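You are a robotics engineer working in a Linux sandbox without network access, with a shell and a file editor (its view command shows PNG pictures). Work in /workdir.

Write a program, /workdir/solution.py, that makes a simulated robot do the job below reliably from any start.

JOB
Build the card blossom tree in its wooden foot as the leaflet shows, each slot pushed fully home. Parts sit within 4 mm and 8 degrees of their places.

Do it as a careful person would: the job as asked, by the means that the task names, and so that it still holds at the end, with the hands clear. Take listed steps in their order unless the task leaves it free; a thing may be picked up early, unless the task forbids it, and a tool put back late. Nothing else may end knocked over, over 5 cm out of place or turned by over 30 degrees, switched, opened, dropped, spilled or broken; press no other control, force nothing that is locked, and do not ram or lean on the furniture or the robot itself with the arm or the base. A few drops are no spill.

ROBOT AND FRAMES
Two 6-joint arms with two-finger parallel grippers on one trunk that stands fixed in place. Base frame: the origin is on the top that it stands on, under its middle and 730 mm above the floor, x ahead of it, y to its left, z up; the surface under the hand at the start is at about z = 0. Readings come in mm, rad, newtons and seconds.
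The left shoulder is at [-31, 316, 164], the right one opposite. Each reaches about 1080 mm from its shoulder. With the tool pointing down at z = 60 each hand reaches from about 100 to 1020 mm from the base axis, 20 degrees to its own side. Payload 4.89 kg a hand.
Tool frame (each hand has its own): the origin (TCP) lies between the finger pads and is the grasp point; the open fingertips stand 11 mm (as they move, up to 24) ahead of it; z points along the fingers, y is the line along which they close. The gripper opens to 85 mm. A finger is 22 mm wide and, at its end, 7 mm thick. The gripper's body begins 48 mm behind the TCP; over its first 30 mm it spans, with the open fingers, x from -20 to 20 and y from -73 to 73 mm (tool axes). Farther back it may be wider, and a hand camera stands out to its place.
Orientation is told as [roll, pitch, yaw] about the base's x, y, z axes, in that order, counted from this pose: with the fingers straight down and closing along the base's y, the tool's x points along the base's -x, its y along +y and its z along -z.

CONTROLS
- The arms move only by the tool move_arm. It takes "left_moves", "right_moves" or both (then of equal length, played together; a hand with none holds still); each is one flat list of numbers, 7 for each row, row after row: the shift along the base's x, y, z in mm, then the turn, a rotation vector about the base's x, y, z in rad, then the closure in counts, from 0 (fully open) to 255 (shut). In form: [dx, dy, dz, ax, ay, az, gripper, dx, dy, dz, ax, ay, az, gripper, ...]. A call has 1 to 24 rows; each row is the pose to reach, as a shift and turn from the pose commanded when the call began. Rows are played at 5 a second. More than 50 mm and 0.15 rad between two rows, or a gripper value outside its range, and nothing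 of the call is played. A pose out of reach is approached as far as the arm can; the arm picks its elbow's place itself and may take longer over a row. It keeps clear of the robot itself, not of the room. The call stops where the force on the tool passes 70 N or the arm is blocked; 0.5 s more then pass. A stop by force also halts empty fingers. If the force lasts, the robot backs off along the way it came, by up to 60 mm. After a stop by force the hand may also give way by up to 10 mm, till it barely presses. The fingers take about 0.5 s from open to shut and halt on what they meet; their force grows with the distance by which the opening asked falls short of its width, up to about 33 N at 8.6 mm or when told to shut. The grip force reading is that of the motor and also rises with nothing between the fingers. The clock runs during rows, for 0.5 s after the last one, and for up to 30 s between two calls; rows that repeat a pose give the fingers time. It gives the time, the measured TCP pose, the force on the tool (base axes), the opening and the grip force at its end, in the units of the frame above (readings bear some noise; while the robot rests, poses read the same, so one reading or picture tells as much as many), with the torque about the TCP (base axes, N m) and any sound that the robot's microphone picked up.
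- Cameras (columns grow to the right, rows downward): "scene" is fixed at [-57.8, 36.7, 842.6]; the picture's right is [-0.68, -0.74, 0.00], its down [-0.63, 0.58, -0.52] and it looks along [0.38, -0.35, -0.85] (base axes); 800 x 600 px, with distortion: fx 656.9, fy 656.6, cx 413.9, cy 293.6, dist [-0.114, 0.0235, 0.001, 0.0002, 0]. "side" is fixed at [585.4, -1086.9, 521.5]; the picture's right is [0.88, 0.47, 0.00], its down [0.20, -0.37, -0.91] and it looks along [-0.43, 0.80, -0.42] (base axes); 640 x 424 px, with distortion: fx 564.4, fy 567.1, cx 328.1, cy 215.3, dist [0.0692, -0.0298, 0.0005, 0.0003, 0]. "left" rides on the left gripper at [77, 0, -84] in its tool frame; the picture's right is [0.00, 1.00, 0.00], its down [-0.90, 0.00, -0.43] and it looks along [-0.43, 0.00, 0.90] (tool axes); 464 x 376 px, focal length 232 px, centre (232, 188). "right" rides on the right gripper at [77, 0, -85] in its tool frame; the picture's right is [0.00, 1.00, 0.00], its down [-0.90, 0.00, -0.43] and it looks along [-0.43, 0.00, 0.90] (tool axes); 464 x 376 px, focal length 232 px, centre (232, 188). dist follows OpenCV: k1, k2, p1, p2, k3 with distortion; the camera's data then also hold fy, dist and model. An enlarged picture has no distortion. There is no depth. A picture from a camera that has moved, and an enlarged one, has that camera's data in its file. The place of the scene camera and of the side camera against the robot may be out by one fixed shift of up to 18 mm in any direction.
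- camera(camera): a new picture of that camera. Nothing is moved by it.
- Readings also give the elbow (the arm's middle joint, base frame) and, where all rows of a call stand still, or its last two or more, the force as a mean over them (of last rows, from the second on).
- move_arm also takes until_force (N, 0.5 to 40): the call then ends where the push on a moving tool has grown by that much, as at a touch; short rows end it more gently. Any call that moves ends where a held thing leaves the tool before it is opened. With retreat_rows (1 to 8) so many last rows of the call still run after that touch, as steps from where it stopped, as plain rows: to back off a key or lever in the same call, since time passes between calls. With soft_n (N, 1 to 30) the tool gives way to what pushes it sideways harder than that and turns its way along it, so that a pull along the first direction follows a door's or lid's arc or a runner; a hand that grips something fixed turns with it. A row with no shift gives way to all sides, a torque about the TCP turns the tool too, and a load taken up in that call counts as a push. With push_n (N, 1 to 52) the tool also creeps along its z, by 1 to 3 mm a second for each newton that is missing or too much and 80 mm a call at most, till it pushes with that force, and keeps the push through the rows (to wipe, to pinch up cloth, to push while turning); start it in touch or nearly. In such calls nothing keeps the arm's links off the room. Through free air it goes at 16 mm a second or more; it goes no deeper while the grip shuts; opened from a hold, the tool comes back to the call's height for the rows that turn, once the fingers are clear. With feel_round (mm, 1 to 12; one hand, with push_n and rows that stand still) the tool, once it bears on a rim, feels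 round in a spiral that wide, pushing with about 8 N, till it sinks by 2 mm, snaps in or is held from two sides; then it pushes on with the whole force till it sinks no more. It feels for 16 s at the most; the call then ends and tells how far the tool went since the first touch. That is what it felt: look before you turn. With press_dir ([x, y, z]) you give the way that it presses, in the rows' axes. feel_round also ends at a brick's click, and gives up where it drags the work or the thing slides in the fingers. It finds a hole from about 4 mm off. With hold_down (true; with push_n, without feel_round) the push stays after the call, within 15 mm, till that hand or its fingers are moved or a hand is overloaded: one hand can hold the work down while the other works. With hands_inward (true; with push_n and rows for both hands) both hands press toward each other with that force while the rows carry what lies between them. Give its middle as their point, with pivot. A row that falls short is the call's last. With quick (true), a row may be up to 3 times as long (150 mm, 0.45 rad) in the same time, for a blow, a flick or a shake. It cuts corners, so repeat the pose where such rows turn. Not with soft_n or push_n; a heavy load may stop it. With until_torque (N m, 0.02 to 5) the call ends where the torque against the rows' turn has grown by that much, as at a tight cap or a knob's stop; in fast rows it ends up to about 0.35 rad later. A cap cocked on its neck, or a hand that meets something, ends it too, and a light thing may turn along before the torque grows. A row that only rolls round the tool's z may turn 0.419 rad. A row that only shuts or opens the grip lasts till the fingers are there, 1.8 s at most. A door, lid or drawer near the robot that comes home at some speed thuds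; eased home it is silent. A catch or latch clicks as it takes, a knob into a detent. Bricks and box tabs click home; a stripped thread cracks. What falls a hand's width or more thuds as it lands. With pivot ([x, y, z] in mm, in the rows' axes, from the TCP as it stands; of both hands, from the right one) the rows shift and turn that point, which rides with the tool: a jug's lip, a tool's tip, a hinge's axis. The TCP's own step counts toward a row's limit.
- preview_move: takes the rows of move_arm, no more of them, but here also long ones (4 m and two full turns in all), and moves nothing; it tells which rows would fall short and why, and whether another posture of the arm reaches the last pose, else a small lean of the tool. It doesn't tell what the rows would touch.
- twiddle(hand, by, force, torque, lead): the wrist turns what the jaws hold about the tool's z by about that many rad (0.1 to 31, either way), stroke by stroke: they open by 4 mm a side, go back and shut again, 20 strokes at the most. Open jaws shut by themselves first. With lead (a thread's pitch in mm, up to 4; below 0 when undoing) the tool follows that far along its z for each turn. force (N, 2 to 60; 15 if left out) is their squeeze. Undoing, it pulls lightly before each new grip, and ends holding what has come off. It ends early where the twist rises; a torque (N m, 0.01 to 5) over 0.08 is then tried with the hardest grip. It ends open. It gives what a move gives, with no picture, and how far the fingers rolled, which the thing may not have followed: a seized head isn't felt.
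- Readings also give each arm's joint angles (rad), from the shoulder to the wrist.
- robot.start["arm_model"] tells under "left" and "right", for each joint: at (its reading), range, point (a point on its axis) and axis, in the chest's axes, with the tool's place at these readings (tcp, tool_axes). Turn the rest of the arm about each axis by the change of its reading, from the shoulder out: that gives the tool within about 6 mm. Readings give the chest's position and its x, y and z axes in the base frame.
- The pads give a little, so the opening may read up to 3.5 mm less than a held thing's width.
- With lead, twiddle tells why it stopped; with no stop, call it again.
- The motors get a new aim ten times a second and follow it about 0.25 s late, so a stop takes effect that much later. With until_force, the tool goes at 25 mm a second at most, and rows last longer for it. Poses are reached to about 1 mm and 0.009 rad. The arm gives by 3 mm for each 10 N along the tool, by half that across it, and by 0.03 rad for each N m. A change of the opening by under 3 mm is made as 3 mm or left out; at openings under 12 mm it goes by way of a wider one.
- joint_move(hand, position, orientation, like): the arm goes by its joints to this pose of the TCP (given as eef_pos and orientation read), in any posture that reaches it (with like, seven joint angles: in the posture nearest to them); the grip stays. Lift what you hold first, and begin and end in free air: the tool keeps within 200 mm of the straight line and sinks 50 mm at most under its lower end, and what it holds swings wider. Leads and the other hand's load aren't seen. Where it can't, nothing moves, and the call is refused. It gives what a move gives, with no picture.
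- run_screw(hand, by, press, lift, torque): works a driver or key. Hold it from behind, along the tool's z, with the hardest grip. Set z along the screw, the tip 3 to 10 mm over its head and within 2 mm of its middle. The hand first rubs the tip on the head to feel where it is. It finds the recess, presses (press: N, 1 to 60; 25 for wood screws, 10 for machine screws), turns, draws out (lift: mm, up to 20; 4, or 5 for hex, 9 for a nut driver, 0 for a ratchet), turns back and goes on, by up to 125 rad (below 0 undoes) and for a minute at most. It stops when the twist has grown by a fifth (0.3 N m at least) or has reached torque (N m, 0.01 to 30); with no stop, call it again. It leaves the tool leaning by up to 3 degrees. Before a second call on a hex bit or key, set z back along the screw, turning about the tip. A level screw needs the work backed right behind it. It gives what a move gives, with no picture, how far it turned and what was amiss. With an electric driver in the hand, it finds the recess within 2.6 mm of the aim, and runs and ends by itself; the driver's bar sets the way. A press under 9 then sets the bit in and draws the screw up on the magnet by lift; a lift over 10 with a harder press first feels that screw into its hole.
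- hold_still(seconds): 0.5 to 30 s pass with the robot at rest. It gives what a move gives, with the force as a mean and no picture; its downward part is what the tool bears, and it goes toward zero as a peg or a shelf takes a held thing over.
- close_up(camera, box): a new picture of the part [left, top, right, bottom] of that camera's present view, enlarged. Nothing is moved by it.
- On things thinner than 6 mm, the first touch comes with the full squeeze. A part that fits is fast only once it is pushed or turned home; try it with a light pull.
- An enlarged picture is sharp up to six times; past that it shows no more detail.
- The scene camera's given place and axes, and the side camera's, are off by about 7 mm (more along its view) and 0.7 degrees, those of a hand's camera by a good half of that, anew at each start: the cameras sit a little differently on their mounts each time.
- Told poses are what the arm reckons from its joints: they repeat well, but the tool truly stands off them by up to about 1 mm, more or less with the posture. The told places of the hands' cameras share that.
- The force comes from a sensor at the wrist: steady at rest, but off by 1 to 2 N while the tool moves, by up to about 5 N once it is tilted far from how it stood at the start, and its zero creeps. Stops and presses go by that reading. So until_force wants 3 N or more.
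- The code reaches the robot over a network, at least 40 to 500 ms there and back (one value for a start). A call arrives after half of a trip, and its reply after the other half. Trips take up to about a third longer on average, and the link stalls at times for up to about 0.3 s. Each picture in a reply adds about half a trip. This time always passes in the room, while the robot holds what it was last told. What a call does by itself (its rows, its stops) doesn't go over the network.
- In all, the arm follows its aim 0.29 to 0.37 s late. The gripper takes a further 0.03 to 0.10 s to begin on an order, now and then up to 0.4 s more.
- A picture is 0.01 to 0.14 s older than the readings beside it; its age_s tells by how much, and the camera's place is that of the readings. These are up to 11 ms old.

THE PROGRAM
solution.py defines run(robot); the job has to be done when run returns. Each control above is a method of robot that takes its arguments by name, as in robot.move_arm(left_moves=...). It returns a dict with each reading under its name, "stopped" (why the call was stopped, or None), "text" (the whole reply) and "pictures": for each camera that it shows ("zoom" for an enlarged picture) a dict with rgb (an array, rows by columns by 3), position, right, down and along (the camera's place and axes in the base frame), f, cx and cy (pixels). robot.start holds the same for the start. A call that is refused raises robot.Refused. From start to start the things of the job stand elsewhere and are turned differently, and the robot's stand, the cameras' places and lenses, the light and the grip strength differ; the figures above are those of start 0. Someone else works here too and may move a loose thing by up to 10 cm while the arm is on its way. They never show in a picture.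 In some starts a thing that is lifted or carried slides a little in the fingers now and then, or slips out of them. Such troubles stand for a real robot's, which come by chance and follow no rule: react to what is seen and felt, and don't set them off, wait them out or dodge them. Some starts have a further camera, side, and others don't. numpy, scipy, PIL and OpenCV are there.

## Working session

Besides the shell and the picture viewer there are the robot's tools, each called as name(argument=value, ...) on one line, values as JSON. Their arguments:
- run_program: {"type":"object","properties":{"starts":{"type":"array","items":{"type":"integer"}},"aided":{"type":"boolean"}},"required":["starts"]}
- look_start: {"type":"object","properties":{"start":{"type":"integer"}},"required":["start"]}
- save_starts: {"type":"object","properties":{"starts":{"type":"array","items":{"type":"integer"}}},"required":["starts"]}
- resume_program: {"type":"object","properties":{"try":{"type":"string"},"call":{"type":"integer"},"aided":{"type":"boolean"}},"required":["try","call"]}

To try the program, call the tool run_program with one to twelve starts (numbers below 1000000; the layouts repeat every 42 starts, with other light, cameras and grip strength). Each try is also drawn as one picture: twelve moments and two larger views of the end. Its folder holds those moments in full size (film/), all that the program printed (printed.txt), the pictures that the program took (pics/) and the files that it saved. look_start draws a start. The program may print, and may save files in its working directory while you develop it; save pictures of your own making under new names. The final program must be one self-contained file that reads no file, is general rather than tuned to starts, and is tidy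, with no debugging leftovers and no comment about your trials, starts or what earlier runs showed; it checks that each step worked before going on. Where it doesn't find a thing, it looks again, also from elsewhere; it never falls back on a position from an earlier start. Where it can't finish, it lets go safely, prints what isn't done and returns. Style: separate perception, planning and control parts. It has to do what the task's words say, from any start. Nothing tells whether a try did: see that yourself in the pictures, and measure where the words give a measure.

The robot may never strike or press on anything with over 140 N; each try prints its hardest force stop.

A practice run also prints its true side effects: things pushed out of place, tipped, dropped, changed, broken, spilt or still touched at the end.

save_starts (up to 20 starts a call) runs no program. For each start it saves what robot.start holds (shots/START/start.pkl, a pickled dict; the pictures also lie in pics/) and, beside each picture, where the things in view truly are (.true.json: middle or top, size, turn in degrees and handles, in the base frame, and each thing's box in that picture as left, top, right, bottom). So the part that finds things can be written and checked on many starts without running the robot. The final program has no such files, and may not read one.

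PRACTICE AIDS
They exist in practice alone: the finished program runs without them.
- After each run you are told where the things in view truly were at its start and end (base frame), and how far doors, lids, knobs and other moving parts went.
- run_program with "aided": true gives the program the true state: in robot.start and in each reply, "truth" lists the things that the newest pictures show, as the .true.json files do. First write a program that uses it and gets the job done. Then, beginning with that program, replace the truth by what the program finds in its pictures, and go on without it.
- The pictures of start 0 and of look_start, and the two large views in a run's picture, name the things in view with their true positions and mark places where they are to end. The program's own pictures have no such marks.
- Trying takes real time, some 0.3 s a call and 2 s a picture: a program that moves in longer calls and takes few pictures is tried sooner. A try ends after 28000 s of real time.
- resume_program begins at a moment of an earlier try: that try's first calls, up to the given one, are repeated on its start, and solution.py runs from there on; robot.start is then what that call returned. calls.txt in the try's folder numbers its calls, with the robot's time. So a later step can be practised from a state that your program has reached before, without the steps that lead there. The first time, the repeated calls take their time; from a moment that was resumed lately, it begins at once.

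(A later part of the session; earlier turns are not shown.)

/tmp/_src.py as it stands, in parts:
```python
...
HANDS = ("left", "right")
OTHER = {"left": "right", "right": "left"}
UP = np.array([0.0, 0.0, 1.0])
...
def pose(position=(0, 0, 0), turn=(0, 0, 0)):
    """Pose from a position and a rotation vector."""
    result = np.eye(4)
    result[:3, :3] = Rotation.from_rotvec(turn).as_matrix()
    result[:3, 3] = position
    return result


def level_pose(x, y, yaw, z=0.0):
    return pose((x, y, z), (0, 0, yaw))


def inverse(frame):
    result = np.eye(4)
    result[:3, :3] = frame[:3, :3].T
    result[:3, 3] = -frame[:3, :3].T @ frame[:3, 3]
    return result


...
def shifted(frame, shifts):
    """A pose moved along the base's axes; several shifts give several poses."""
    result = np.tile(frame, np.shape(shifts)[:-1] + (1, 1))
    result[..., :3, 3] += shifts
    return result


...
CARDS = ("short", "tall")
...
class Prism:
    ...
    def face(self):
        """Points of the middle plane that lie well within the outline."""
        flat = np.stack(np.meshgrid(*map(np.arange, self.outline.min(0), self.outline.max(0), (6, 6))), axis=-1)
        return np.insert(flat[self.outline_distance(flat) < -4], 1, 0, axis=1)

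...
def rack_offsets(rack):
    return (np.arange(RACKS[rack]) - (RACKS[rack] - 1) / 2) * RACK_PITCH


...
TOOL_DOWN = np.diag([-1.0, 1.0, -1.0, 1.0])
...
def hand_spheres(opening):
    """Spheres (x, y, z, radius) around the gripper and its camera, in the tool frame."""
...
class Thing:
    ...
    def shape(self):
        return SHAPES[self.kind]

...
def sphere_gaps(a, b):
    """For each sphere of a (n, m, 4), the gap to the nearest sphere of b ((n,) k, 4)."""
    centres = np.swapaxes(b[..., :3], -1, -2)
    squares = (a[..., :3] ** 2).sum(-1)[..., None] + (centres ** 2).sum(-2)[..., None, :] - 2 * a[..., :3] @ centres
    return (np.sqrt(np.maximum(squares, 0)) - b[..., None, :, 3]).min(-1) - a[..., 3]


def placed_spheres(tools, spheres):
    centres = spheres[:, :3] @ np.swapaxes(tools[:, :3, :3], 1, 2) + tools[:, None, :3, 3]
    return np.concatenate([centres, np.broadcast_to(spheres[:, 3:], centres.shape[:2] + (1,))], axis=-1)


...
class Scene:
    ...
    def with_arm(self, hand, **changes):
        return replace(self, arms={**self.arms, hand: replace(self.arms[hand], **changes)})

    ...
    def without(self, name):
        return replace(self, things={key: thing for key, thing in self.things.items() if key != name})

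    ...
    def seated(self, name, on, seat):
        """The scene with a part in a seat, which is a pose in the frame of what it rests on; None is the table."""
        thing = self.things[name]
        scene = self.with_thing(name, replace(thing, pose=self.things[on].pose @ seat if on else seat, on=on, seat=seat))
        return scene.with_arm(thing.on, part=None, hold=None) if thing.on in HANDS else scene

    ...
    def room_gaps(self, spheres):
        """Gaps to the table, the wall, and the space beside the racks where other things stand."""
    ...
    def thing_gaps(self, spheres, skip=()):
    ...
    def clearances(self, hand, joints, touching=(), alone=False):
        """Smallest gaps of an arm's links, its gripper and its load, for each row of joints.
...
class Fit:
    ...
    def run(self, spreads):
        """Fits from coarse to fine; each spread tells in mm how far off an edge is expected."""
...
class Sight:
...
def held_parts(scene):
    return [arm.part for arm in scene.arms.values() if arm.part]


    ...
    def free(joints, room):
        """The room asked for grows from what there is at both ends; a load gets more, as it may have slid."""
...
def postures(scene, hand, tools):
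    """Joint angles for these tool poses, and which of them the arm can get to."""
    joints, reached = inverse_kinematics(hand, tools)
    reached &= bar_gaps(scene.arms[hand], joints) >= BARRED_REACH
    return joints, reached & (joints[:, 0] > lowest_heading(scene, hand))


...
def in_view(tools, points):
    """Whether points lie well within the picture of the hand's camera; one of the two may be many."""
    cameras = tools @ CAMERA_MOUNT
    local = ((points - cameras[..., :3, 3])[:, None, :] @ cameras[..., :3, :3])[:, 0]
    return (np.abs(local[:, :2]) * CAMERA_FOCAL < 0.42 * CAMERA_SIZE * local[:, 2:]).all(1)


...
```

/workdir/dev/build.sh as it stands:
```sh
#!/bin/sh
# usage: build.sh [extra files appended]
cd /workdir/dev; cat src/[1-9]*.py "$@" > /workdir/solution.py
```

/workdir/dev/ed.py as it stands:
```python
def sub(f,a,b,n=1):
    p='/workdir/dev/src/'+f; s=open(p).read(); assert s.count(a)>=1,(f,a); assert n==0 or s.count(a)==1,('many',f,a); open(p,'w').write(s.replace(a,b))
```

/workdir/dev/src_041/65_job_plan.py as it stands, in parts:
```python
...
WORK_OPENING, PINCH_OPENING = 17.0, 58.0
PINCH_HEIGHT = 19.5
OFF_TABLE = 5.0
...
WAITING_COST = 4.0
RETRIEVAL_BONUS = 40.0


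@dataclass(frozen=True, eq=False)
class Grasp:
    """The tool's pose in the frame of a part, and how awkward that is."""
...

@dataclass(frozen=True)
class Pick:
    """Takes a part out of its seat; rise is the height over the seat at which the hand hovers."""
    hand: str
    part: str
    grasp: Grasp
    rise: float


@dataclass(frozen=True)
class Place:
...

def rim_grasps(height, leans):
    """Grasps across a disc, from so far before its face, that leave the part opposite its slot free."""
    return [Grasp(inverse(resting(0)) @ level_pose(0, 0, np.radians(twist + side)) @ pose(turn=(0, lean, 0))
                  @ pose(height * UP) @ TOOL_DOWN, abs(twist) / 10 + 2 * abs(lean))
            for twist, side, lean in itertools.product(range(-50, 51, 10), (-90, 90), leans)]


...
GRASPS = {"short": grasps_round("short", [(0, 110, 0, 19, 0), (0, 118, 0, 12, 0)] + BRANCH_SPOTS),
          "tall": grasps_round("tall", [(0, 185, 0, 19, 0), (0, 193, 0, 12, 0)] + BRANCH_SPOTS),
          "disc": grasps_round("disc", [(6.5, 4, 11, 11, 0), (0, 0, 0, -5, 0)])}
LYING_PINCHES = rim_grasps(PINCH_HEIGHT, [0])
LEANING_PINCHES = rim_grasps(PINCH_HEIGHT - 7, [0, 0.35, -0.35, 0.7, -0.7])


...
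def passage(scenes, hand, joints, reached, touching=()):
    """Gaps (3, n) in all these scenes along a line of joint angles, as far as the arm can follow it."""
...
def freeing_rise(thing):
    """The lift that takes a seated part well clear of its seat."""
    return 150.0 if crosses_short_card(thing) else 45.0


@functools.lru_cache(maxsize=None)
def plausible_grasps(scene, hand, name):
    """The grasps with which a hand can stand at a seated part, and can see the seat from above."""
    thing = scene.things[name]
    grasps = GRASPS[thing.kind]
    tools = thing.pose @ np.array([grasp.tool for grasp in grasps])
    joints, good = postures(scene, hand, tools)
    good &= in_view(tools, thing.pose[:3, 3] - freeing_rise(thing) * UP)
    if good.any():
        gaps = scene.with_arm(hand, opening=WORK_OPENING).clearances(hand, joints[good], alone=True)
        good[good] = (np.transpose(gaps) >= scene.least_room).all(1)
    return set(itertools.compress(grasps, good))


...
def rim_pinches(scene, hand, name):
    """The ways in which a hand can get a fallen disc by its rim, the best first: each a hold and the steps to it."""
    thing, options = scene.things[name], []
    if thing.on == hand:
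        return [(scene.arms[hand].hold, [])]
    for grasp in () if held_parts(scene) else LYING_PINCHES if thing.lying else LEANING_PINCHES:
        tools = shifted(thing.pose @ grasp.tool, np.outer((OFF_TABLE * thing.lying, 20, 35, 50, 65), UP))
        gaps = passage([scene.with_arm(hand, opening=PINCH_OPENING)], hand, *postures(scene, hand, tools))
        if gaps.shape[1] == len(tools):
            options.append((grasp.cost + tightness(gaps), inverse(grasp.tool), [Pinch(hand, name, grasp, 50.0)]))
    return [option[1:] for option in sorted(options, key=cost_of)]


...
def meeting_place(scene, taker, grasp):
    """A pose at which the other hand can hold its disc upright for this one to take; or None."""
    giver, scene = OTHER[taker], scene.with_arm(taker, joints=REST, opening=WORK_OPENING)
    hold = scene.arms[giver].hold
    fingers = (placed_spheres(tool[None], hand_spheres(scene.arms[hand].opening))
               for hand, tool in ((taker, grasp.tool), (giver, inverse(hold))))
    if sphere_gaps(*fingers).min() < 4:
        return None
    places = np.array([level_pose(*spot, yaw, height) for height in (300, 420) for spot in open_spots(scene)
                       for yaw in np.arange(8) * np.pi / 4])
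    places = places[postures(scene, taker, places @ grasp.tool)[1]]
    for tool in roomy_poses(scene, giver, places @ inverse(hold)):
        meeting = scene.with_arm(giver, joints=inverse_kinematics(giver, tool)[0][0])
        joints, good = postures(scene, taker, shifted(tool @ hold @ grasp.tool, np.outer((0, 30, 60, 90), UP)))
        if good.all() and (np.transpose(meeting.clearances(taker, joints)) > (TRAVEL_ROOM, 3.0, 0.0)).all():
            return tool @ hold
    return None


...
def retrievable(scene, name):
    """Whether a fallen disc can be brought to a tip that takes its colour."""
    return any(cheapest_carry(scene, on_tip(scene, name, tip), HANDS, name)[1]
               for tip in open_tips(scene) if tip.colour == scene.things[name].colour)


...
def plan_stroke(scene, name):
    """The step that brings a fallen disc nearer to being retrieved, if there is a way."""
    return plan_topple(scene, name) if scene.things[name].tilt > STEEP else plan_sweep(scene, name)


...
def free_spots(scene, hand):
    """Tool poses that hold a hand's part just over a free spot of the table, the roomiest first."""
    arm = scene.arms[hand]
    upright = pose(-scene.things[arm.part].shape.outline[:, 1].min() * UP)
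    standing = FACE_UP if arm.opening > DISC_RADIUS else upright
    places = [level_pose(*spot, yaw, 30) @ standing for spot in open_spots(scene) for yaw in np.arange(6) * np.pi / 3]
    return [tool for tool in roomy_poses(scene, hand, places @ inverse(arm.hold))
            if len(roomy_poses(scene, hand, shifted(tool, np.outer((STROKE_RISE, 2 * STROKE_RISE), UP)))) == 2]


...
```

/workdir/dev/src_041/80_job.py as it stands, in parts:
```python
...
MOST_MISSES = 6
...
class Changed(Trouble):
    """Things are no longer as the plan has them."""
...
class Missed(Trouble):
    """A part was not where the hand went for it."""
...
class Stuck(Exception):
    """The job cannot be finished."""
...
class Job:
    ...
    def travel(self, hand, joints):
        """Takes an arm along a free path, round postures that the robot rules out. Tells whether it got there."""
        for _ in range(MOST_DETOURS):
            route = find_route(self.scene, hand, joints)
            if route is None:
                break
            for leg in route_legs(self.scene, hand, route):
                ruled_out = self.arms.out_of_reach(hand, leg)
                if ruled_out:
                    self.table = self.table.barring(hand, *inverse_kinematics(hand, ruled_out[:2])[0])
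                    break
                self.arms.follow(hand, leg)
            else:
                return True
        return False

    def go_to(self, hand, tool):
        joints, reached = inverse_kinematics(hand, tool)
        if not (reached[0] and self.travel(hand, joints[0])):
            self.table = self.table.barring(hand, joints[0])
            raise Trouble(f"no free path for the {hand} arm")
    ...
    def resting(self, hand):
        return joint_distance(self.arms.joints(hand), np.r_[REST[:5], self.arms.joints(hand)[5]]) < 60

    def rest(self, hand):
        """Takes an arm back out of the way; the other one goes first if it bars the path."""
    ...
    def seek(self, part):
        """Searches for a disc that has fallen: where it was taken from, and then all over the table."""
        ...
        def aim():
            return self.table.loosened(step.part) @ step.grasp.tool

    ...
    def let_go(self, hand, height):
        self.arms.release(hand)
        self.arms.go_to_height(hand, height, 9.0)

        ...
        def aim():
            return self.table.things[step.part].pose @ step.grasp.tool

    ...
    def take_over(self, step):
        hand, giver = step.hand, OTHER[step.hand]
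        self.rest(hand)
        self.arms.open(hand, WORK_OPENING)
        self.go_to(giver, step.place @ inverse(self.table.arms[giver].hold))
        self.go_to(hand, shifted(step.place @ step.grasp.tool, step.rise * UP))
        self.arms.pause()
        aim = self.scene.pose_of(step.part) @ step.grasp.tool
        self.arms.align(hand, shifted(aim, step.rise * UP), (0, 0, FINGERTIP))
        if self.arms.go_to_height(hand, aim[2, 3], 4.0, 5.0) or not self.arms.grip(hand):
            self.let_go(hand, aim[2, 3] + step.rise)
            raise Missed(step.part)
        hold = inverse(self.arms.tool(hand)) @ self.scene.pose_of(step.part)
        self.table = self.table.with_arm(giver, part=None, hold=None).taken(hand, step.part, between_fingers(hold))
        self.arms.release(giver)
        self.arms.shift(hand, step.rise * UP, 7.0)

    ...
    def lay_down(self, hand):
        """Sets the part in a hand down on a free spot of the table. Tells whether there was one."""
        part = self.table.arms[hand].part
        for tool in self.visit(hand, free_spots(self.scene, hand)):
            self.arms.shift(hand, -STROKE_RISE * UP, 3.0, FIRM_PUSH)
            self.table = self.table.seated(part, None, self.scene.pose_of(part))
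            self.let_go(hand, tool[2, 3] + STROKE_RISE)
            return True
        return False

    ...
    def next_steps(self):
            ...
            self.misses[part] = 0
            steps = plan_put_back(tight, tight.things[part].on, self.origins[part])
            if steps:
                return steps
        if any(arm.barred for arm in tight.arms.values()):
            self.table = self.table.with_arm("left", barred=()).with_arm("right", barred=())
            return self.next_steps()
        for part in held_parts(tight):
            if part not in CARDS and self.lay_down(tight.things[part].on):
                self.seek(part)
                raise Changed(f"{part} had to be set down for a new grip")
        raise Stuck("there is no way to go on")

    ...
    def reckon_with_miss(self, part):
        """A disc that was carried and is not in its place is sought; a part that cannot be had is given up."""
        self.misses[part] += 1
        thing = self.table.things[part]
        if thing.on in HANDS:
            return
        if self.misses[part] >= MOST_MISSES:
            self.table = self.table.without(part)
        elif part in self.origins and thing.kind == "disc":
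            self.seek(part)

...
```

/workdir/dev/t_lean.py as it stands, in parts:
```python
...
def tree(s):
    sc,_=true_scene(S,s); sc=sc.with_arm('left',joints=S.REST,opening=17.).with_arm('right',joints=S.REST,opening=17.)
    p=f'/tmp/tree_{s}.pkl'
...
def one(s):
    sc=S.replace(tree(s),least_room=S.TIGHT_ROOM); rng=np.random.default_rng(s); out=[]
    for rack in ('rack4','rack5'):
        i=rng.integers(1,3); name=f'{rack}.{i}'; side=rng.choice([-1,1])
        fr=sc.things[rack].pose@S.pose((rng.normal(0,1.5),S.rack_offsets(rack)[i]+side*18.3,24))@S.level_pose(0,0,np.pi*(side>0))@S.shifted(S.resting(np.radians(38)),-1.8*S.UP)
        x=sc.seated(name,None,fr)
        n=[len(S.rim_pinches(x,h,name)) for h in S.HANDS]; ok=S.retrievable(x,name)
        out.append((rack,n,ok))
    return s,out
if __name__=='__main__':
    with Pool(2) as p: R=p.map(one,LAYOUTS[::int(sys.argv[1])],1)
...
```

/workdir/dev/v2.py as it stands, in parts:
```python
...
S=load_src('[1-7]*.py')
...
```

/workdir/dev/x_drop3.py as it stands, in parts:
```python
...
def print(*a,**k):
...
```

```bash
cd /workdir; for d in runs/041*; do echo == $d; cut -c1-130 $d/printed.txt | grep -v "^$" | head -30; done; sed -n 1,192p dev/src/20_kit.py | grep -n "def resting" -A8; grep -n "FACE_UP\|TOOL_DOWN" dev/src/[12345]*.py | head; grep -n "def hand_spheres" -A25 dev/src/30_robot.py
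```

```text
== runs/041_start11
  drop disc 2 of rack4 [366. 145.  87.] call 193
Setback: the hand missed disc 2 of rack4.
  fallen 0 [370. 145.  35.] [368. 146.  51.] 89
  drop at [314.  25. 262.] call 279
Setback: the hand missed disc 3 of rack4.
  fallen 2 [336.  54.  25.] [336.  54.  26.] 87
  drop disc 5 of rack5 [210.  -2. 105.] call 399
Setback: the hand missed disc 5 of rack5.
  fallen 0 [213.  -3.  35.] [231.  -1.  39.] 38
  pinch 49.8
Stopping: enough.
Not done: disc 2 of rack4 short; disc 3 of rack4 short; disc 5 of rack5 tall.
l-0.2/0.7 r0.1/0.7 l1.9*/0.7 l0.3/0.7 l0.7
min score 0.45 calls 496 real 1558 clock 934.3
== runs/041_start14
  drop disc 2 of rack4 [290. 238.  94.] call 177
Setback: the hand missed disc 2 of rack4.
  fallen 0 [292. 238.  35.] [311. 238.  39.] 37
  sweep l [-19. -29.   0.] lean 0 call 204
  fallen 0 [291. 209.  26.] [311. 238.  39.] 38
  sweep l [-19. -29.   0.] lean 0 call 221
  fallen 0 [291. 209.  26.] [311. 237.  38.] 37
  pinch 50.0
  drop at [356.  39. 296.] call 337
Setback: the hand missed disc 3 of rack4.
  fallen 2 [378.  51.   2.] [377.  51.   1.] 0
  pinch 50.0
  drop disc 5 of rack5 [219.  36. 147.] call 512
Setback: the hand missed disc 5 of rack5.
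  fallen 0 [221.  35.  35.] [239.  30.  39.] 37
  pinch 49.7
Stopping: enough.
Not done: disc 2 of rack4 short; disc 3 of rack4 short; disc 5 of rack5 tall.
l0.2/0.7 l0.1/0.7 l-1.1/0.7 l-1.5/0.8 l-0.3
min score 0.37 calls 613 real 2098 clock 1228.5
== runs/041_start21
  held tall [-2.9 -0.2 -0.1  0.1 -0.1  0.1]
Setback: tall did not go into its slot.
  drop disc 3 of rack4 [252. 228. 131.] call 204
  held disc 3 of rack4 [-0.3 -0.  14.7 -0.   0.1 -0. ]
Setback: disc 3 of rack4 did not go into its slot.
  drop at [208. 104. 268.] call 286
Setback: the hand missed disc 2 of rack4.
  fallen 2 [192. 124.  15.] [193. 123.  17.] 39
  sweep r [108.  21.   0.] lean 20 call 358
  fallen 0 [300. 144.   2.] [279. 119.  16.] 57
  drop disc 5 of rack5 [164.  80.  99.] call 405
Setback: the hand missed disc 5 of rack5.
  fallen 0 [160.  79.  35.] [131.  83.  16.] 38
  sweep l [-25.  25.   0.] lean 20 call 432
  fallen 1 [106. 108.   2.] [131.  83.  16.] 38
  sweep l [-25.  25.   0.] lean 20 call 467
  fallen 0 [106. 108.   2.] [131.  83.  17.] 38
  sweep l [-25.  25.   0.] lean 20 call 495
  fallen 0 [106. 108.   2.] [131.  83.  17.] 38
  sweep l [-25.  25.   0.] lean 20 call 517
  fallen 0 [106. 108.   2.] [131.  83.  17.] 38
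  sweep l [-25.  25.   0.] lean 20 call 539
  fallen 0 [106. 108.   2.] [131.  83.  17.] 38
  sweep l [-25.  25.   0.] lean 20 call 561
  fallen 0 [106. 108.   2.] [131.  83.  16.] 38
Stopping: enough.
Not done: disc 3 of rack4 short; disc 2 of rack4 None; disc 5 of rack5 None.
l0.1/0.7 l65.0* l0.2/0.7 l-4.4 l0.2/0.7 l-0.5
min score 0.61 calls 620 real 2248 clock 1417.9
== runs/041_start26
  drop disc 3 of rack4 [ 304. -144.  132.] call 173
Setback: the hand missed disc 3 of rack4.
  fallen 0 [ 302. -144.   35.] [ 284. -146.   38.] 37
  sweep l [ 19. -29.   0.] lean 0 call 202
  fallen 0 [ 303. -175.   26.] [ 284. -146.   38.] 37
  sweep l [ 19. -29.   0.] lean 0 call 223
  fallen 0 [ 303. -175.   26.] [ 284. -146.   39.] 36
  sweep l [ 19. -29.   0.] lean 0 call 246
  fallen 0 [ 303. -175.   26.] [ 284. -146.   39.] 37
  sweep l [ 19. -29.   0.] lean 0 call 269
  fallen 0 [ 303. -176.   26.] [ 284. -147.   40.] 37
  sweep l [ 19. -29.   0.] lean 0 call 290
Setback: the left arm fell short of its aim.
  sweep r [ 19. -29.   0.] lean 0 call 301
  fallen 0 [ 304. -176.   26.] [ 304. -159.   26.] 0
  pinch 50.0
  drop at [ 288. -323.  300.] call 419
Setback: the hand missed disc 5 of rack5.
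  fallen 2 [ 233. -361.   20.] [ 233. -360.   21.] 53
  drop disc 2 of rack5 [ 305. -244.  149.] call 521
Setback: the hand missed disc 2 of rack5.
  fallen 0 [ 302. -245.   35.] [ 304. -245.   49.] 90
Stopping: enough.
Not done: disc 3 of rack4 short; disc 5 of rack5 None; disc 2 of rack5 short.
r-0.2/0.7 r-0.4/0.7 l0.5*/0.7 r-0.5
min score 0.45 calls 597 real 2107 clock 1313.1
== runs/041_start3
  drop disc 3 of rack4 [356.  41. 118.] call 167
Setback: the hand missed disc 3 of rack4.
  fallen 0 [360.  41.  35.] [378.  39.  39.] 38
  sweep l [-19. -29.   0.] lean 20 call 192
  fallen 0 [359.  10.  26.] [378.  40.  38.] 37
  sweep l [-19. -29.   0.] lean 20 call 209
  fallen 0 [359.  10.  26.] [378.  39.  38.] 38
  sweep l [-19. -29.   0.] lean 20 call 226
  fallen 0 [359.  10.  26.] [378.  39.  39.] 37
  sweep l [-19. -29.   0.] lean 20 call 243
  fallen 0 [359.  10.  26.] [378.  38.  38.] 37
  sweep l [-19. -29.   0.] lean 20 call 260
  fallen 0 [359.   9.  26.] [378.  38.  38.] 38
  sweep l [-19. -29.   0.] lean 20 call 277
  fallen 0 [358.   9.  26.] [378.  38.  38.] 38
Setback: the hand missed disc 2 of rack4.
Setback: the hand missed disc 2 of rack4.
Setback: the hand missed disc 2 of rack4.
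  drop at [ 314. -182.  302.] call 349
Setback: the hand missed disc 4 of rack5.
  fallen 2 [ 312. -173.    2.] [ 310. -172.    2.] 0
  sweep l [32. 13.  0.] lean 20 call 425
  fallen 0 [ 343. -159.    2.] [ 339. -161.    1.] 0
  sweep l [35.  0.  0.] lean 20 call 450
  fallen 0 [ 374. -161.    1.] [ 369. -162.    2.] 0
  pinch 50.0
  drop disc 1 of rack5 [ 204. -135.  136.] call 560
Setback: the hand missed disc 1 of rack5.
  fallen 0 [ 202. -136.   35.] [ 205. -133.   50.] 90
Stopping: enough.
== runs/041_start32
  drop disc 2 of rack4 [349.  40. 149.] call 171
Setback: the hand missed disc 2 of rack4.
  fallen 0 [345.  39.  35.] [327.  35.  39.] 36
  sweep l [ 25. -25.   0.] lean 0 call 198
  fallen 0 [352.  11.  26.] [329.  35.  39.] 38
  sweep l [ 25. -25.   0.] lean 0 call 219
  fallen 0 [353.  10.  26.] [329.  35.  39.] 37
  sweep l [ 25. -25.   0.] lean 0 call 240
  fallen 0 [353.  10.  26.] [328.  35.  39.] 38
  sweep l [ 25. -25.   0.] lean 0 call 261
  fallen 0 [353.  10.  26.] [328.  35.  40.] 37
  sweep l [ 25. -25.   0.] lean 0 call 282
  fallen 0 [353.  10.  26.] [328.  34.  39.] 38
  sweep l [ 25. -25.   0.] lean 0 call 303
  fallen 0 [352.   9.  26.] [327.  34.  39.] 37
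  pinch 49.7
Setback: the hand missed disc 2 of rack4.
Setback: the hand missed disc 2 of rack4.
Setback: the hand missed disc 2 of rack4.
Stopping: there is no way to go on.
Not done: disc 2 of rack4 right.
r0.1/0.7 r0.1/0.7
min score 0.56 calls 435 real 1855 clock 1034.4
181:def resting(tilt):
182-    """Pose of a disc that lies, leans or stands on the table, tilted from flat by an angle."""
183-    return pose((DISC_RADIUS * np.sin(tilt) + CARD_THICKNESS / 2 * np.cos(tilt)) * UP, (np.pi / 2 - tilt, 0, 0))
184-
185-
186-def stand_seat(index):
187-    return pose((0, STAND_OFFSETS[index], STAND_SLOT_FLOOR))
188-
189-
dev/src/20_kit.py:20:FACE_UP = pose(turn=(np.pi / 2, 0, 0))
dev/src/30_robot.py:14:TOOL_DOWN = np.diag([-1.0, 1.0, -1.0, 1.0])
dev/src/55_sight.py:216:        plane = things[part].pose @ pose(things[part].shape.centre) @ FACE_UP
114:def hand_spheres(opening):
115-    """Spheres (x, y, z, radius) around the gripper and its camera, in the tool frame."""
116-    share, half = opening / 85, opening / 2
117-    back = -13 * share ** 2
118-    finger = [(x, half + 6, z + back, 6.5) for x in (-5, 5) for z in (18, 8, -2, -12)]
119-    finger += [(0, half + 11, 6 + back, 6), (0, half + 12, -24 + back, 13),
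120-               (0, 18, -66, 19), (0, 30, -92, 22), (-40, 9, -94, 21), (-40, 9, -114, 21)]
121-    finger += list(sphere_chain((0, half + 25, -26 + back), (0, 54.5 + 8 * share, -70 - 12 * share), 13, 5))
122-    body = [(0, 0, -105, 38), (0, 0, -130, 40), (82, 0, -101, 23), (52, 0, -116, 14)]
123-    return np.array(finger + [(x, -y, z, r) for x, y, z, r in finger] + body, float)
124-
125-
126-def pedestal_spheres(hand):
127-    spheres = np.concatenate([sphere_chain(ARM_BASE, ARM_BASE + 20 * UP, 76, 2),
128-                              sphere_chain(ARM_BASE + 60 * UP, ARM_BASE + 90 * UP, 66, 2),
129-                              sphere_chain(ARM_BASE + 128 * UP, ARM_BASE + 168 * UP, 77, 3)])
130-    return spheres * np.r_[MIRROR[hand], 1]
131-
132-
133-MAST_SPHERES = np.concatenate([sphere_chain((0, 0, 10), (0, 0, 40), 58, 2),
134-                               sphere_chain((-75, 0, 105), (0, 0, 90), 42, 3),
135-                               sphere_chain((15, -15, 103), (67, -15, 103), 17, 4),
136-                               sphere_chain((15, 15, 103), (67, 15, 103), 17, 4),
137-                               sphere_chain((-15, 0, 130), (-170, 0, 900), 30, 24),
138-                               sphere_chain((-170, 0, 880), (-160, 0, 940), 125, 2)])
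139-# The robot keeps its arms out of the first of these spaces, and its grippers out of both.
```

```bash
cd /workdir/dev
python - <<'E'
from ed import sub
f='65_job_plan.py'
sub(f,'''def rim_grasps(height, leans):
    """Grasps across a disc, from so far before its face, that leave the part opposite its slot free."""
    return [Grasp(inverse(resting(0)) @ level_pose(0, 0, np.radians(twist + side)) @ pose(turn=(0, lean, 0))
                  @ pose(height * UP) @ TOOL_DOWN, abs(twist) / 10 + 2 * abs(lean))
            for twist, side, lean in itertools.product(range(-50, 51, 10), (-90, 90), leans)]
''','''def rim_grasps(twists, leans, asides, depths):
    """Grasps across a disc, the handiest first. With little twist they leave the part opposite its slot free.

    The fingers pass aside of its middle, and reach to a depth beyond its far face.
    """
    grasps = []
    for twist, side, lean, aside, depth in itertools.product(twists, (-90, 90), leans, asides, depths):
        across = inverse(resting(0)) @ level_pose(0, 0, np.radians(twist + side)) @ pose(turn=(0, lean, 0))
        grasps.append(Grasp(across @ pose((aside, 0, PINCH_HEIGHT - depth)) @ TOOL_DOWN,
                            abs(twist) / 10 + 2 * abs(lean) + abs(aside) / 2 + max(depths) - depth))
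    return sorted(grasps, key=lambda grasp: grasp.cost)
''')
sub(f,'''LYING_PINCHES = rim_grasps(PINCH_HEIGHT, [0])
LEANING_PINCHES = rim_grasps(PINCH_HEIGHT - 7, [0, 0.35, -0.35, 0.7, -0.7])
''','''LYING_PINCHES = rim_grasps(range(-50, 51, 10), [0], [0], [0])
LEANING_PINCHES = rim_grasps(range(-90, 90, 10), (0, 0.35, -0.35, 0.7, -0.7), (0, 6, -6), (7, 3))
''')
sub(f,'''@functools.lru_cache(maxsize=None)
def plausible_grasps(scene, hand, name):
    """The grasps with which a hand can stand at a seated part, and can see the seat from above."""
    thing = scene.things[name]
    grasps = GRASPS[thing.kind]
    tools = thing.pose @ np.array([grasp.tool for grasp in grasps])
    joints, good = postures(scene, hand, tools)
    good &= in_view(tools, thing.pose[:3, 3] - freeing_rise(thing) * UP)
    if good.any():
        gaps = scene.with_arm(hand, opening=WORK_OPENING).clearances(hand, joints[good], alone=True)
        good[good] = (np.transpose(gaps) >= scene.least_room).all(1)
    return set(itertools.compress(grasps, good))
''','''def room_to_stand(scene, hand, tools):
    """At which of these tool poses a hand can stand."""
    joints, good = postures(scene, hand, tools)
    if good.any():
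        good[good] = (np.transpose(scene.clearances(hand, joints[good], alone=True)) >= scene.least_room).all(1)
    return good


@functools.lru_cache(maxsize=None)
def plausible_grasps(scene, hand, name):
    """The grasps with which a hand can stand at a seated part, and can see the seat from above."""
    thing = scene.things[name]
    grasps = GRASPS[thing.kind]
    tools = thing.pose @ np.array([grasp.tool for grasp in grasps])
    good = in_view(tools, thing.pose[:3, 3] - freeing_rise(thing) * UP)
    if good.any():
        good[good] = room_to_stand(scene.with_arm(hand, opening=WORK_OPENING), hand, tools[good])
    return set(itertools.compress(grasps, good))
''')
sub(f,'''    for grasp in () if held_parts(scene) else LYING_PINCHES if thing.lying else LEANING_PINCHES:
        tools = shifted(thing.pose @ grasp.tool, np.outer((OFF_TABLE * thing.lying, 20, 35, 50, 65), UP))
        gaps = passage([scene.with_arm(hand, opening=PINCH_OPENING)], hand, *postures(scene, hand, tools))
        if gaps.shape[1] == len(tools):
''','''    if held_parts(scene):
        return []
    grasps = LYING_PINCHES if thing.lying else LEANING_PINCHES
    scene = scene.with_arm(hand, opening=PINCH_OPENING)
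    rises = np.outer((OFF_TABLE * thing.lying, 10, 20, 35, 50, 65), UP)
    standing = room_to_stand(scene, hand, shifted(thing.pose, rises[0]) @ np.array([grasp.tool for grasp in grasps]))
    for grasp in itertools.islice(itertools.compress(grasps, standing), MOST_PINCHES):
        gaps = passage([scene], hand, *postures(scene, hand, shifted(thing.pose @ grasp.tool, rises)))
        if gaps.shape[1] == len(rises):
''')
sub(f,'''RETRIEVAL_BONUS = 40.0
''','''RETRIEVAL_BONUS = 40.0
MOST_PINCHES = 30
''')
sub(f,'''@dataclass(frozen=True)
class Topple:
''','''@dataclass(frozen=True)
class SetAside:
    """Sets the disc in a hand down on a free spot of the table, to be gripped anew."""
    hand: str
    part: str


@dataclass(frozen=True)
class Topple:
''')
sub(f,'''    """The step that brings a fallen disc nearer to being retrieved, if there is a way."""
    return''','''    """The steps that bring a fallen disc nearer to being retrieved, if there is a way."""
    for hand in () if scene.things[name].lying else HANDS:
        for _, steps in rim_pinches(scene, hand, name)[:1]:
            return steps + [SetAside(hand, name)]
    return''')
sub(f,"level_pose(*spot, yaw, 30) @ standing","level_pose(*spot, yaw, 45) @ standing")
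f='80_job.py'
sub(f,'''            self.let_go(hand, aim[2, 3] + step.rise)
            raise Missed(step.part)
        hold = inverse''','''            self.let_go(hand, aim[2, 3] + step.rise)
            self.lay_down(giver)
            raise Missed(step.part)
        hold = inverse''')
sub(f,'''        """Sets the part in a hand down on a free spot of the table. Tells whether there was one."""
        part = self.table.arms[hand].part
        for tool''','''        """Sets the part in a hand down on a free spot of the table."""
        part = self.table.arms[hand].part
        self.rest(OTHER[hand])
        for tool''')
sub(f,'''            return True
        return False

    def perform(self, step):
        actions = {Pick: self.pick, Place: self.place, Drag: self.drag, Press: self.press,
                   Topple: self.topple, Sweep: self.sweep, Pinch: self.pinch, TakeOver: self.take_over}
''','''            return
        raise Stuck(f"there is no room to set {part} down")

    def set_aside(self, step):
        self.lay_down(step.hand)
        self.seek(step.part)

    def perform(self, step):
        actions = {Pick: self.pick, Place: self.place, Drag: self.drag, Press: self.press, Topple: self.topple,
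                   Sweep: self.sweep, Pinch: self.pinch, TakeOver: self.take_over, SetAside: self.set_aside}
''')
sub(f,'''            if part not in CARDS and self.lay_down(tight.things[part].on):
                self.seek(part)
                raise Changed(f"{part} had to be set down for a new grip")
''','''            if part not in CARDS:
                return [SetAside(tight.things[part].on, part)]
''')
sub(f,'''        thing = self.table.things[part]
        if thing.on in HANDS:
            return
        if self.misses[part] >= MOST_MISSES:
            self.table = self.table.without(part)
        elif part in self.origins and thing.kind == "disc":
''','''        if self.misses[part] >= MOST_MISSES:
            self.table = self.table.without(part)
        elif part in self.origins and part not in CARDS:
''')
E
grep -n "Missed(" src/*.py
cat > t_lean2.py <<'E'
from t_lean import *
def one(s):
    base=tree(s); rng=np.random.default_rng(s); out=[]
    for kind in ('rack4','rack5','side38','side45','side55'):
        if kind[:4]=='rack':
            rack=kind; i=rng.integers(1,3); name=f'{rack}.{i}'; side=rng.choice([-1,1])
            fr=base.things[rack].pose@S.pose((rng.normal(0,1.5),S.rack_offsets(rack)[i]+side*18.3,24))@S.level_pose(0,0,np.pi*(side>0))@S.shifted(S.resting(np.radians(38)),-1.8*S.UP)
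        else:
            t=np.radians(int(kind[4:])); rack=rng.choice(['rack5','rack4']); name=f'{rack}.1'; side=rng.choice([-1,1]); h=base.things[rack].shape.half
            d=(24/np.sin(t)-25)*np.cos(t)+1.5*np.sin(t)
            fr=base.things[rack].pose@S.pose((side*(h[0]+d),rng.uniform(-1,1)*(h[1]-10),0))@S.level_pose(0,0,-side*np.pi/2)@S.resting(t)
        fr=fr@S.pose(turn=(0,rng.uniform(0,6.28),0))
        t0=time.time(); res='-'
        for room in (base.least_room,S.TIGHT_ROOM):
            x=S.replace(base.seated(name,None,fr),least_room=room)
            if S.retrievable(x,name): res='R'; break
            if x.things[name].tilt<S.STEEP:
                if any(S.rim_pinches(x,h,name) for h in S.HANDS): res='P'; break
                continue
            st=S.plan_stroke(x,name)
            if st: res=type(st[0]).__name__[0]; break
        out.append((res if room!=S.TIGHT_ROOM else res.lower(),time.time()-t0))
    return s,out
if __name__=='__main__':
    import time
    with Pool(2) as p: R=p.map(one,LAYOUTS[::int(sys.argv[1])],1)
    for k in range(5): print(''.join(o[k][0] for s,o in R), round(max(o[k][1] for s,o in R),1))
E
sed -i 's/^from t_lean import \*/from t_lean import *\nimport time/' t_lean2.py
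export OMP_NUM_THREADS=1 OPENBLAS_NUM_THREADS=1; time python t_lean2.py 1
```

```text
src/80_job.py:27:class Missed(Trouble):
src/80_job.py:199:            raise Vanished(f"the {root} is not where it was") if root in ROOTS else Missed(root)
src/80_job.py:258:            raise Missed(step.part)
src/80_job.py:262:            raise Missed(step.part)
src/80_job.py:302:            raise Missed(step.part)
src/80_job.py:318:            raise Missed(step.part)
src/80_job.py:348:            raise Missed(step.part)
RRRrRRRRRRrRppRR-RpRRRrRRRPRPRrRRRrRRRRRR 7.2
RRRRRRRRRRPRRRRPRRRRRRRPRRRRPRRRRRRRRRRRR 84.0
RRr-RP---R--RRRR---RRRR-P-RrPRRRRRRRR-RRR 49.9
rr-Rr-RP--RRrpR-RrrR-PRR-RrrpRRPrRRP-RRRR 117.2
Rt-R-R-TP-PTR-R--PpR-RR-RR-PPRR-RPPRpRT-R 66.0
real	6m2.053s
user	10m57.515s
sys	0m11.540s
```

```bash
cd /workdir/dev; cat > t_lean3.py <<'E'
from t_lean import *
import time
def cases(s):
    base=tree(s); rng=np.random.default_rng(s)
    for kind in ('rack4','rack5','side38','side45','side55'):
        if kind[:4]=='rack':
            rack=kind; i=rng.integers(1,3); name=f'{rack}.{i}'; side=rng.choice([-1,1])
            fr=base.things[rack].pose@S.pose((rng.normal(0,1.5),S.rack_offsets(rack)[i]+side*18.3,24))@S.level_pose(0,0,np.pi*(side>0))@S.shifted(S.resting(np.radians(38)),-1.8*S.UP)
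        else:
            t=np.radians(int(kind[4:])); rack=rng.choice(['rack5','rack4']); name=f'{rack}.1'; side=rng.choice([-1,1]); h=base.things[rack].shape.half
            d=(24/np.sin(t)-25)*np.cos(t)+1.5*np.sin(t)
            fr=base.things[rack].pose@S.pose((side*(h[0]+d),rng.uniform(-1,1)*(h[1]-10),0))@S.level_pose(0,0,-side*np.pi/2)@S.resting(t)
        yield kind,name,S.replace(base.seated(name,None,fr@S.pose(turn=(0,rng.uniform(0,6.28),0))),least_room=S.TIGHT_ROOM)
if __name__=='__main__':
  for i in (3,6,7,8,10,11,16,17,18,23,25,37):
    s=LAYOUTS[i]
    for kind,name,x in cases(s):
        if kind!='side38': continue
        th=x.things[name]; out=[]
        for h in S.HANDS:
            sc=x.with_arm(h,opening=58.); tools=th.pose@np.array([g.tool for g in S.LEANING_PINCHES]); j,good=S.postures(sc,h,tools)
            if good.any():
                g=np.array(sc.clearances(h,j[good],alone=True)); k=np.argmax(np.minimum(g[0]-4,g[1]-.5)); sp=S.placed_spheres(tools[good][k:k+1],S.hand_spheres(58.))
                who=min([(round(float(sc.thing_gaps(sp,set(sc.things)-{n}).min()),1),n) for n in sc.things]+[(round(float(sc.room_gaps(sp).min()),1),'room')])
                out.append((int(good.sum()),g[:2,k].round(1).tolist(),who))
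        print(s,name,th.pose[:3,3].round(),th.pose[:3,1].round(1),out)
E
export OMP_NUM_THREADS=1 OPENBLAS_NUM_THREADS=1; python t_lean3.py
./py <<'E'
from t_lean3 import *
import cProfile,pstats
s=LAYOUTS[10]
for kind,name,x in cases(s):
    if kind=='rack5':
        x=S.replace(x,least_room=(8.,2.,2.))
        cProfile.run('print(S.retrievable(x,name))','/tmp/prof'); pstats.Stats('/tmp/prof').sort_stats('cumtime').print_stats(12)
E
```

```text
3 rack4.1 [335.  86.  17.] [0.  0.6 0.8] [(788, [24.2, -24.9], (-24.9, 'room')), (979, [10.3, -24.9], (-24.9, 'room'))]
6 rack5.1 [ 282. -249.   17.] [ 0.1 -0.6  0.8] [(698, [27.7, 0.0], (0.0, 'room')), (646, [9.9, 0.0], (0.0, 'room'))]
7 rack4.1 [333.  82.  17.] [-0.3  0.5  0.8] [(763, [1.8, -3.5], (-3.5, 'room')), (984, [1.8, -3.5], (-3.5, 'room'))]
8 rack4.1 [327.  27.  17.] [0.2 0.6 0.8] [(920, [13.2, -22.0], (-22.0, 'room')), (985, [11.2, -22.0], (-22.0, 'room'))]
10 rack5.1 [ 284. -160.   17.] [-0.  -0.6  0.8] [(929, [14.3, -0.5], (-0.5, 'rack5')), (262, [14.3, -0.5], (-0.5, 'rack5'))]
11 rack4.1 [297. 182.  17.] [-0.1  0.6  0.8] [(392, [13.0, -1.6], (-1.6, 'room')), (905, [28.4, -1.2], (-1.2, 'room'))]
16 rack5.1 [329. -26.  17.] [ 0.2 -0.6  0.8] [(984, [44.1, -1.0], (-1.0, 'rack5.3')), (913, [44.1, -1.0], (-1.0, 'rack5.3'))]
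17 rack4.1 [298. 151.  17.] [0.1 0.6 0.8] [(690, [15.4, -6.4], (-6.4, 'room')), (930, [31.4, -4.0], (-4.0, 'room'))]
18 rack4.1 [384.  63.  17.] [-0.  -0.6  0.8] [(984, [33.9, 0.1], (0.1, 'rack5')), (923, [10.3, -1.5], (-1.5, 'rack4'))]
23 rack5.1 [ 184. -142.   17.] [0.  0.6 0.8] [(946, [54.1, -3.5], (-3.5, 'rack4')), (984, [60.0, -3.0], (-3.0, 'rack4'))]
25 rack5.1 [ 324. -246.   17.] [-0.1 -0.6  0.8] [(702, [40.6, -2.8], (-2.8, 'room')), (423, [3.5, -4.4], (-4.4, 'short'))]
38 rack4.1 [347. 177.  17.] [0.2 0.6 0.8] [(814, [0.8, -20.2], (-20.2, 'room')), (843, [0.8, -20.2], (-20.2, 'room'))]
False
Mon Dec 28 08:39:04 2026    /tmp/prof

         7111435 function calls (7104702 primitive calls) in 14.083 seconds

   Ordered by: cumulative time
   List reduced from 200 to 12 due to restriction <12>

   ncalls  tottime  percall  cumtime  percall filename:lineno(function)
        1    0.000    0.000   14.111   14.111 {built-in method builtins.exec}
        1    0.000    0.000   14.111   14.111 <string>:1(<module>)
        1    0.000    0.000   14.111   14.111 /tmp/_src.py:1962(retrievable)
  6743/10    0.009    0.000   14.111    1.411 {built-in method builtins.any}
        5    0.000    0.000   14.111    2.822 /tmp/_src.py:1964(<genexpr>)
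        4    0.000    0.000   14.110    3.527 /tmp/_src.py:1732(cheapest_carry)
       16    0.000    0.000   14.110    0.882 /tmp/_src.py:1715(carry)
       16    0.014    0.001   14.110    0.882 /tmp/_src.py:1700(retrieve)
     2314    0.097    0.000   11.168    0.005 /tmp/_src.py:630(clearances)
     1220    0.091    0.000   10.256    0.008 /tmp/_src.py:1681(meeting_place)
     4955    0.018    0.000    5.060    0.001 /tmp/_src.py:645(outside)
     5069    1.374    0.000    3.953    0.001 /tmp/_src.py:617(thing_gaps)
```

```bash
cd /workdir/dev; python - <<'E'
from ed import sub
f='65_job_plan.py'
sub(f,'''    hold = scene.arms[giver].hold
    fingers = (placed_spheres(tool[None], hand_spheres(scene.arms[hand].opening))
               for hand, tool in ((taker, grasp.tool), (giver, inverse(hold))))
    if sphere_gaps(*fingers).min() < 4:
        return None
''','''    hold, way_in = scene.arms[giver].hold, shifted(grasp.tool, np.outer((0, 15, 30, 60, 90), UP))
    giving = placed_spheres(inverse(hold)[None], hand_spheres(scene.arms[giver].opening))[0]
    if sphere_gaps(placed_spheres(way_in, hand_spheres(WORK_OPENING)), giving).min() < 4:
        return None
''')
sub(f,'''        joints, good = postures(scene, taker, shifted(tool @ hold @ grasp.tool, np.outer((0, 30, 60, 90), UP)))
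''','''        joints, good = postures(scene, taker, tool @ hold @ way_in)
''')
E
export OMP_NUM_THREADS=1 OPENBLAS_NUM_THREADS=1; time python t_lean2.py 2
```

```text
RRRRRrpR-pRrRPPrRpRRR 3.3
RRRRRPRRRRRRRRPRRRRPR 7.5
RrR---RR--RRPRPRRRRRR 10.9
r-rR-RrRRr-R-rpRrR-RR 3.6
R---PPRR-p-RR-PRRPpTR 3.9
real	1m18.343s
user	2m25.453s
sys	0m5.696s
```

```bash
cd /workdir/dev; export OMP_NUM_THREADS=1 OPENBLAS_NUM_THREADS=1; ./build.sh; (timeout 500 python mock_drop.py 1 9 | tail -12 | cut -c1-150) & (timeout 500 python mock_drop.py 11 21 | tail -12 | cut -c1-150); wait
```

```text
11 0 calls 505 real 18 [23.  4. 46.] ['fell [ 301. -295.    1.] 60', 'The tree is built.']
21 0 calls 378 real 13 [39. 20. 37.] ['The tree is built.']
1 0 calls 465 real 15 [18. 18. 49.] ['fell [ 393. -191.   25.] 20', 'The tree is built.']
9 0 calls 512 real 18 [23.  4. 46.] ['fell [ 263. -245.    2.] 28', 'The tree is built.']
```

```bash
cd /workdir/dev; cp -r src src_042; ./build.sh x_log.py x_drop3.py
```

```text
(no output)
```

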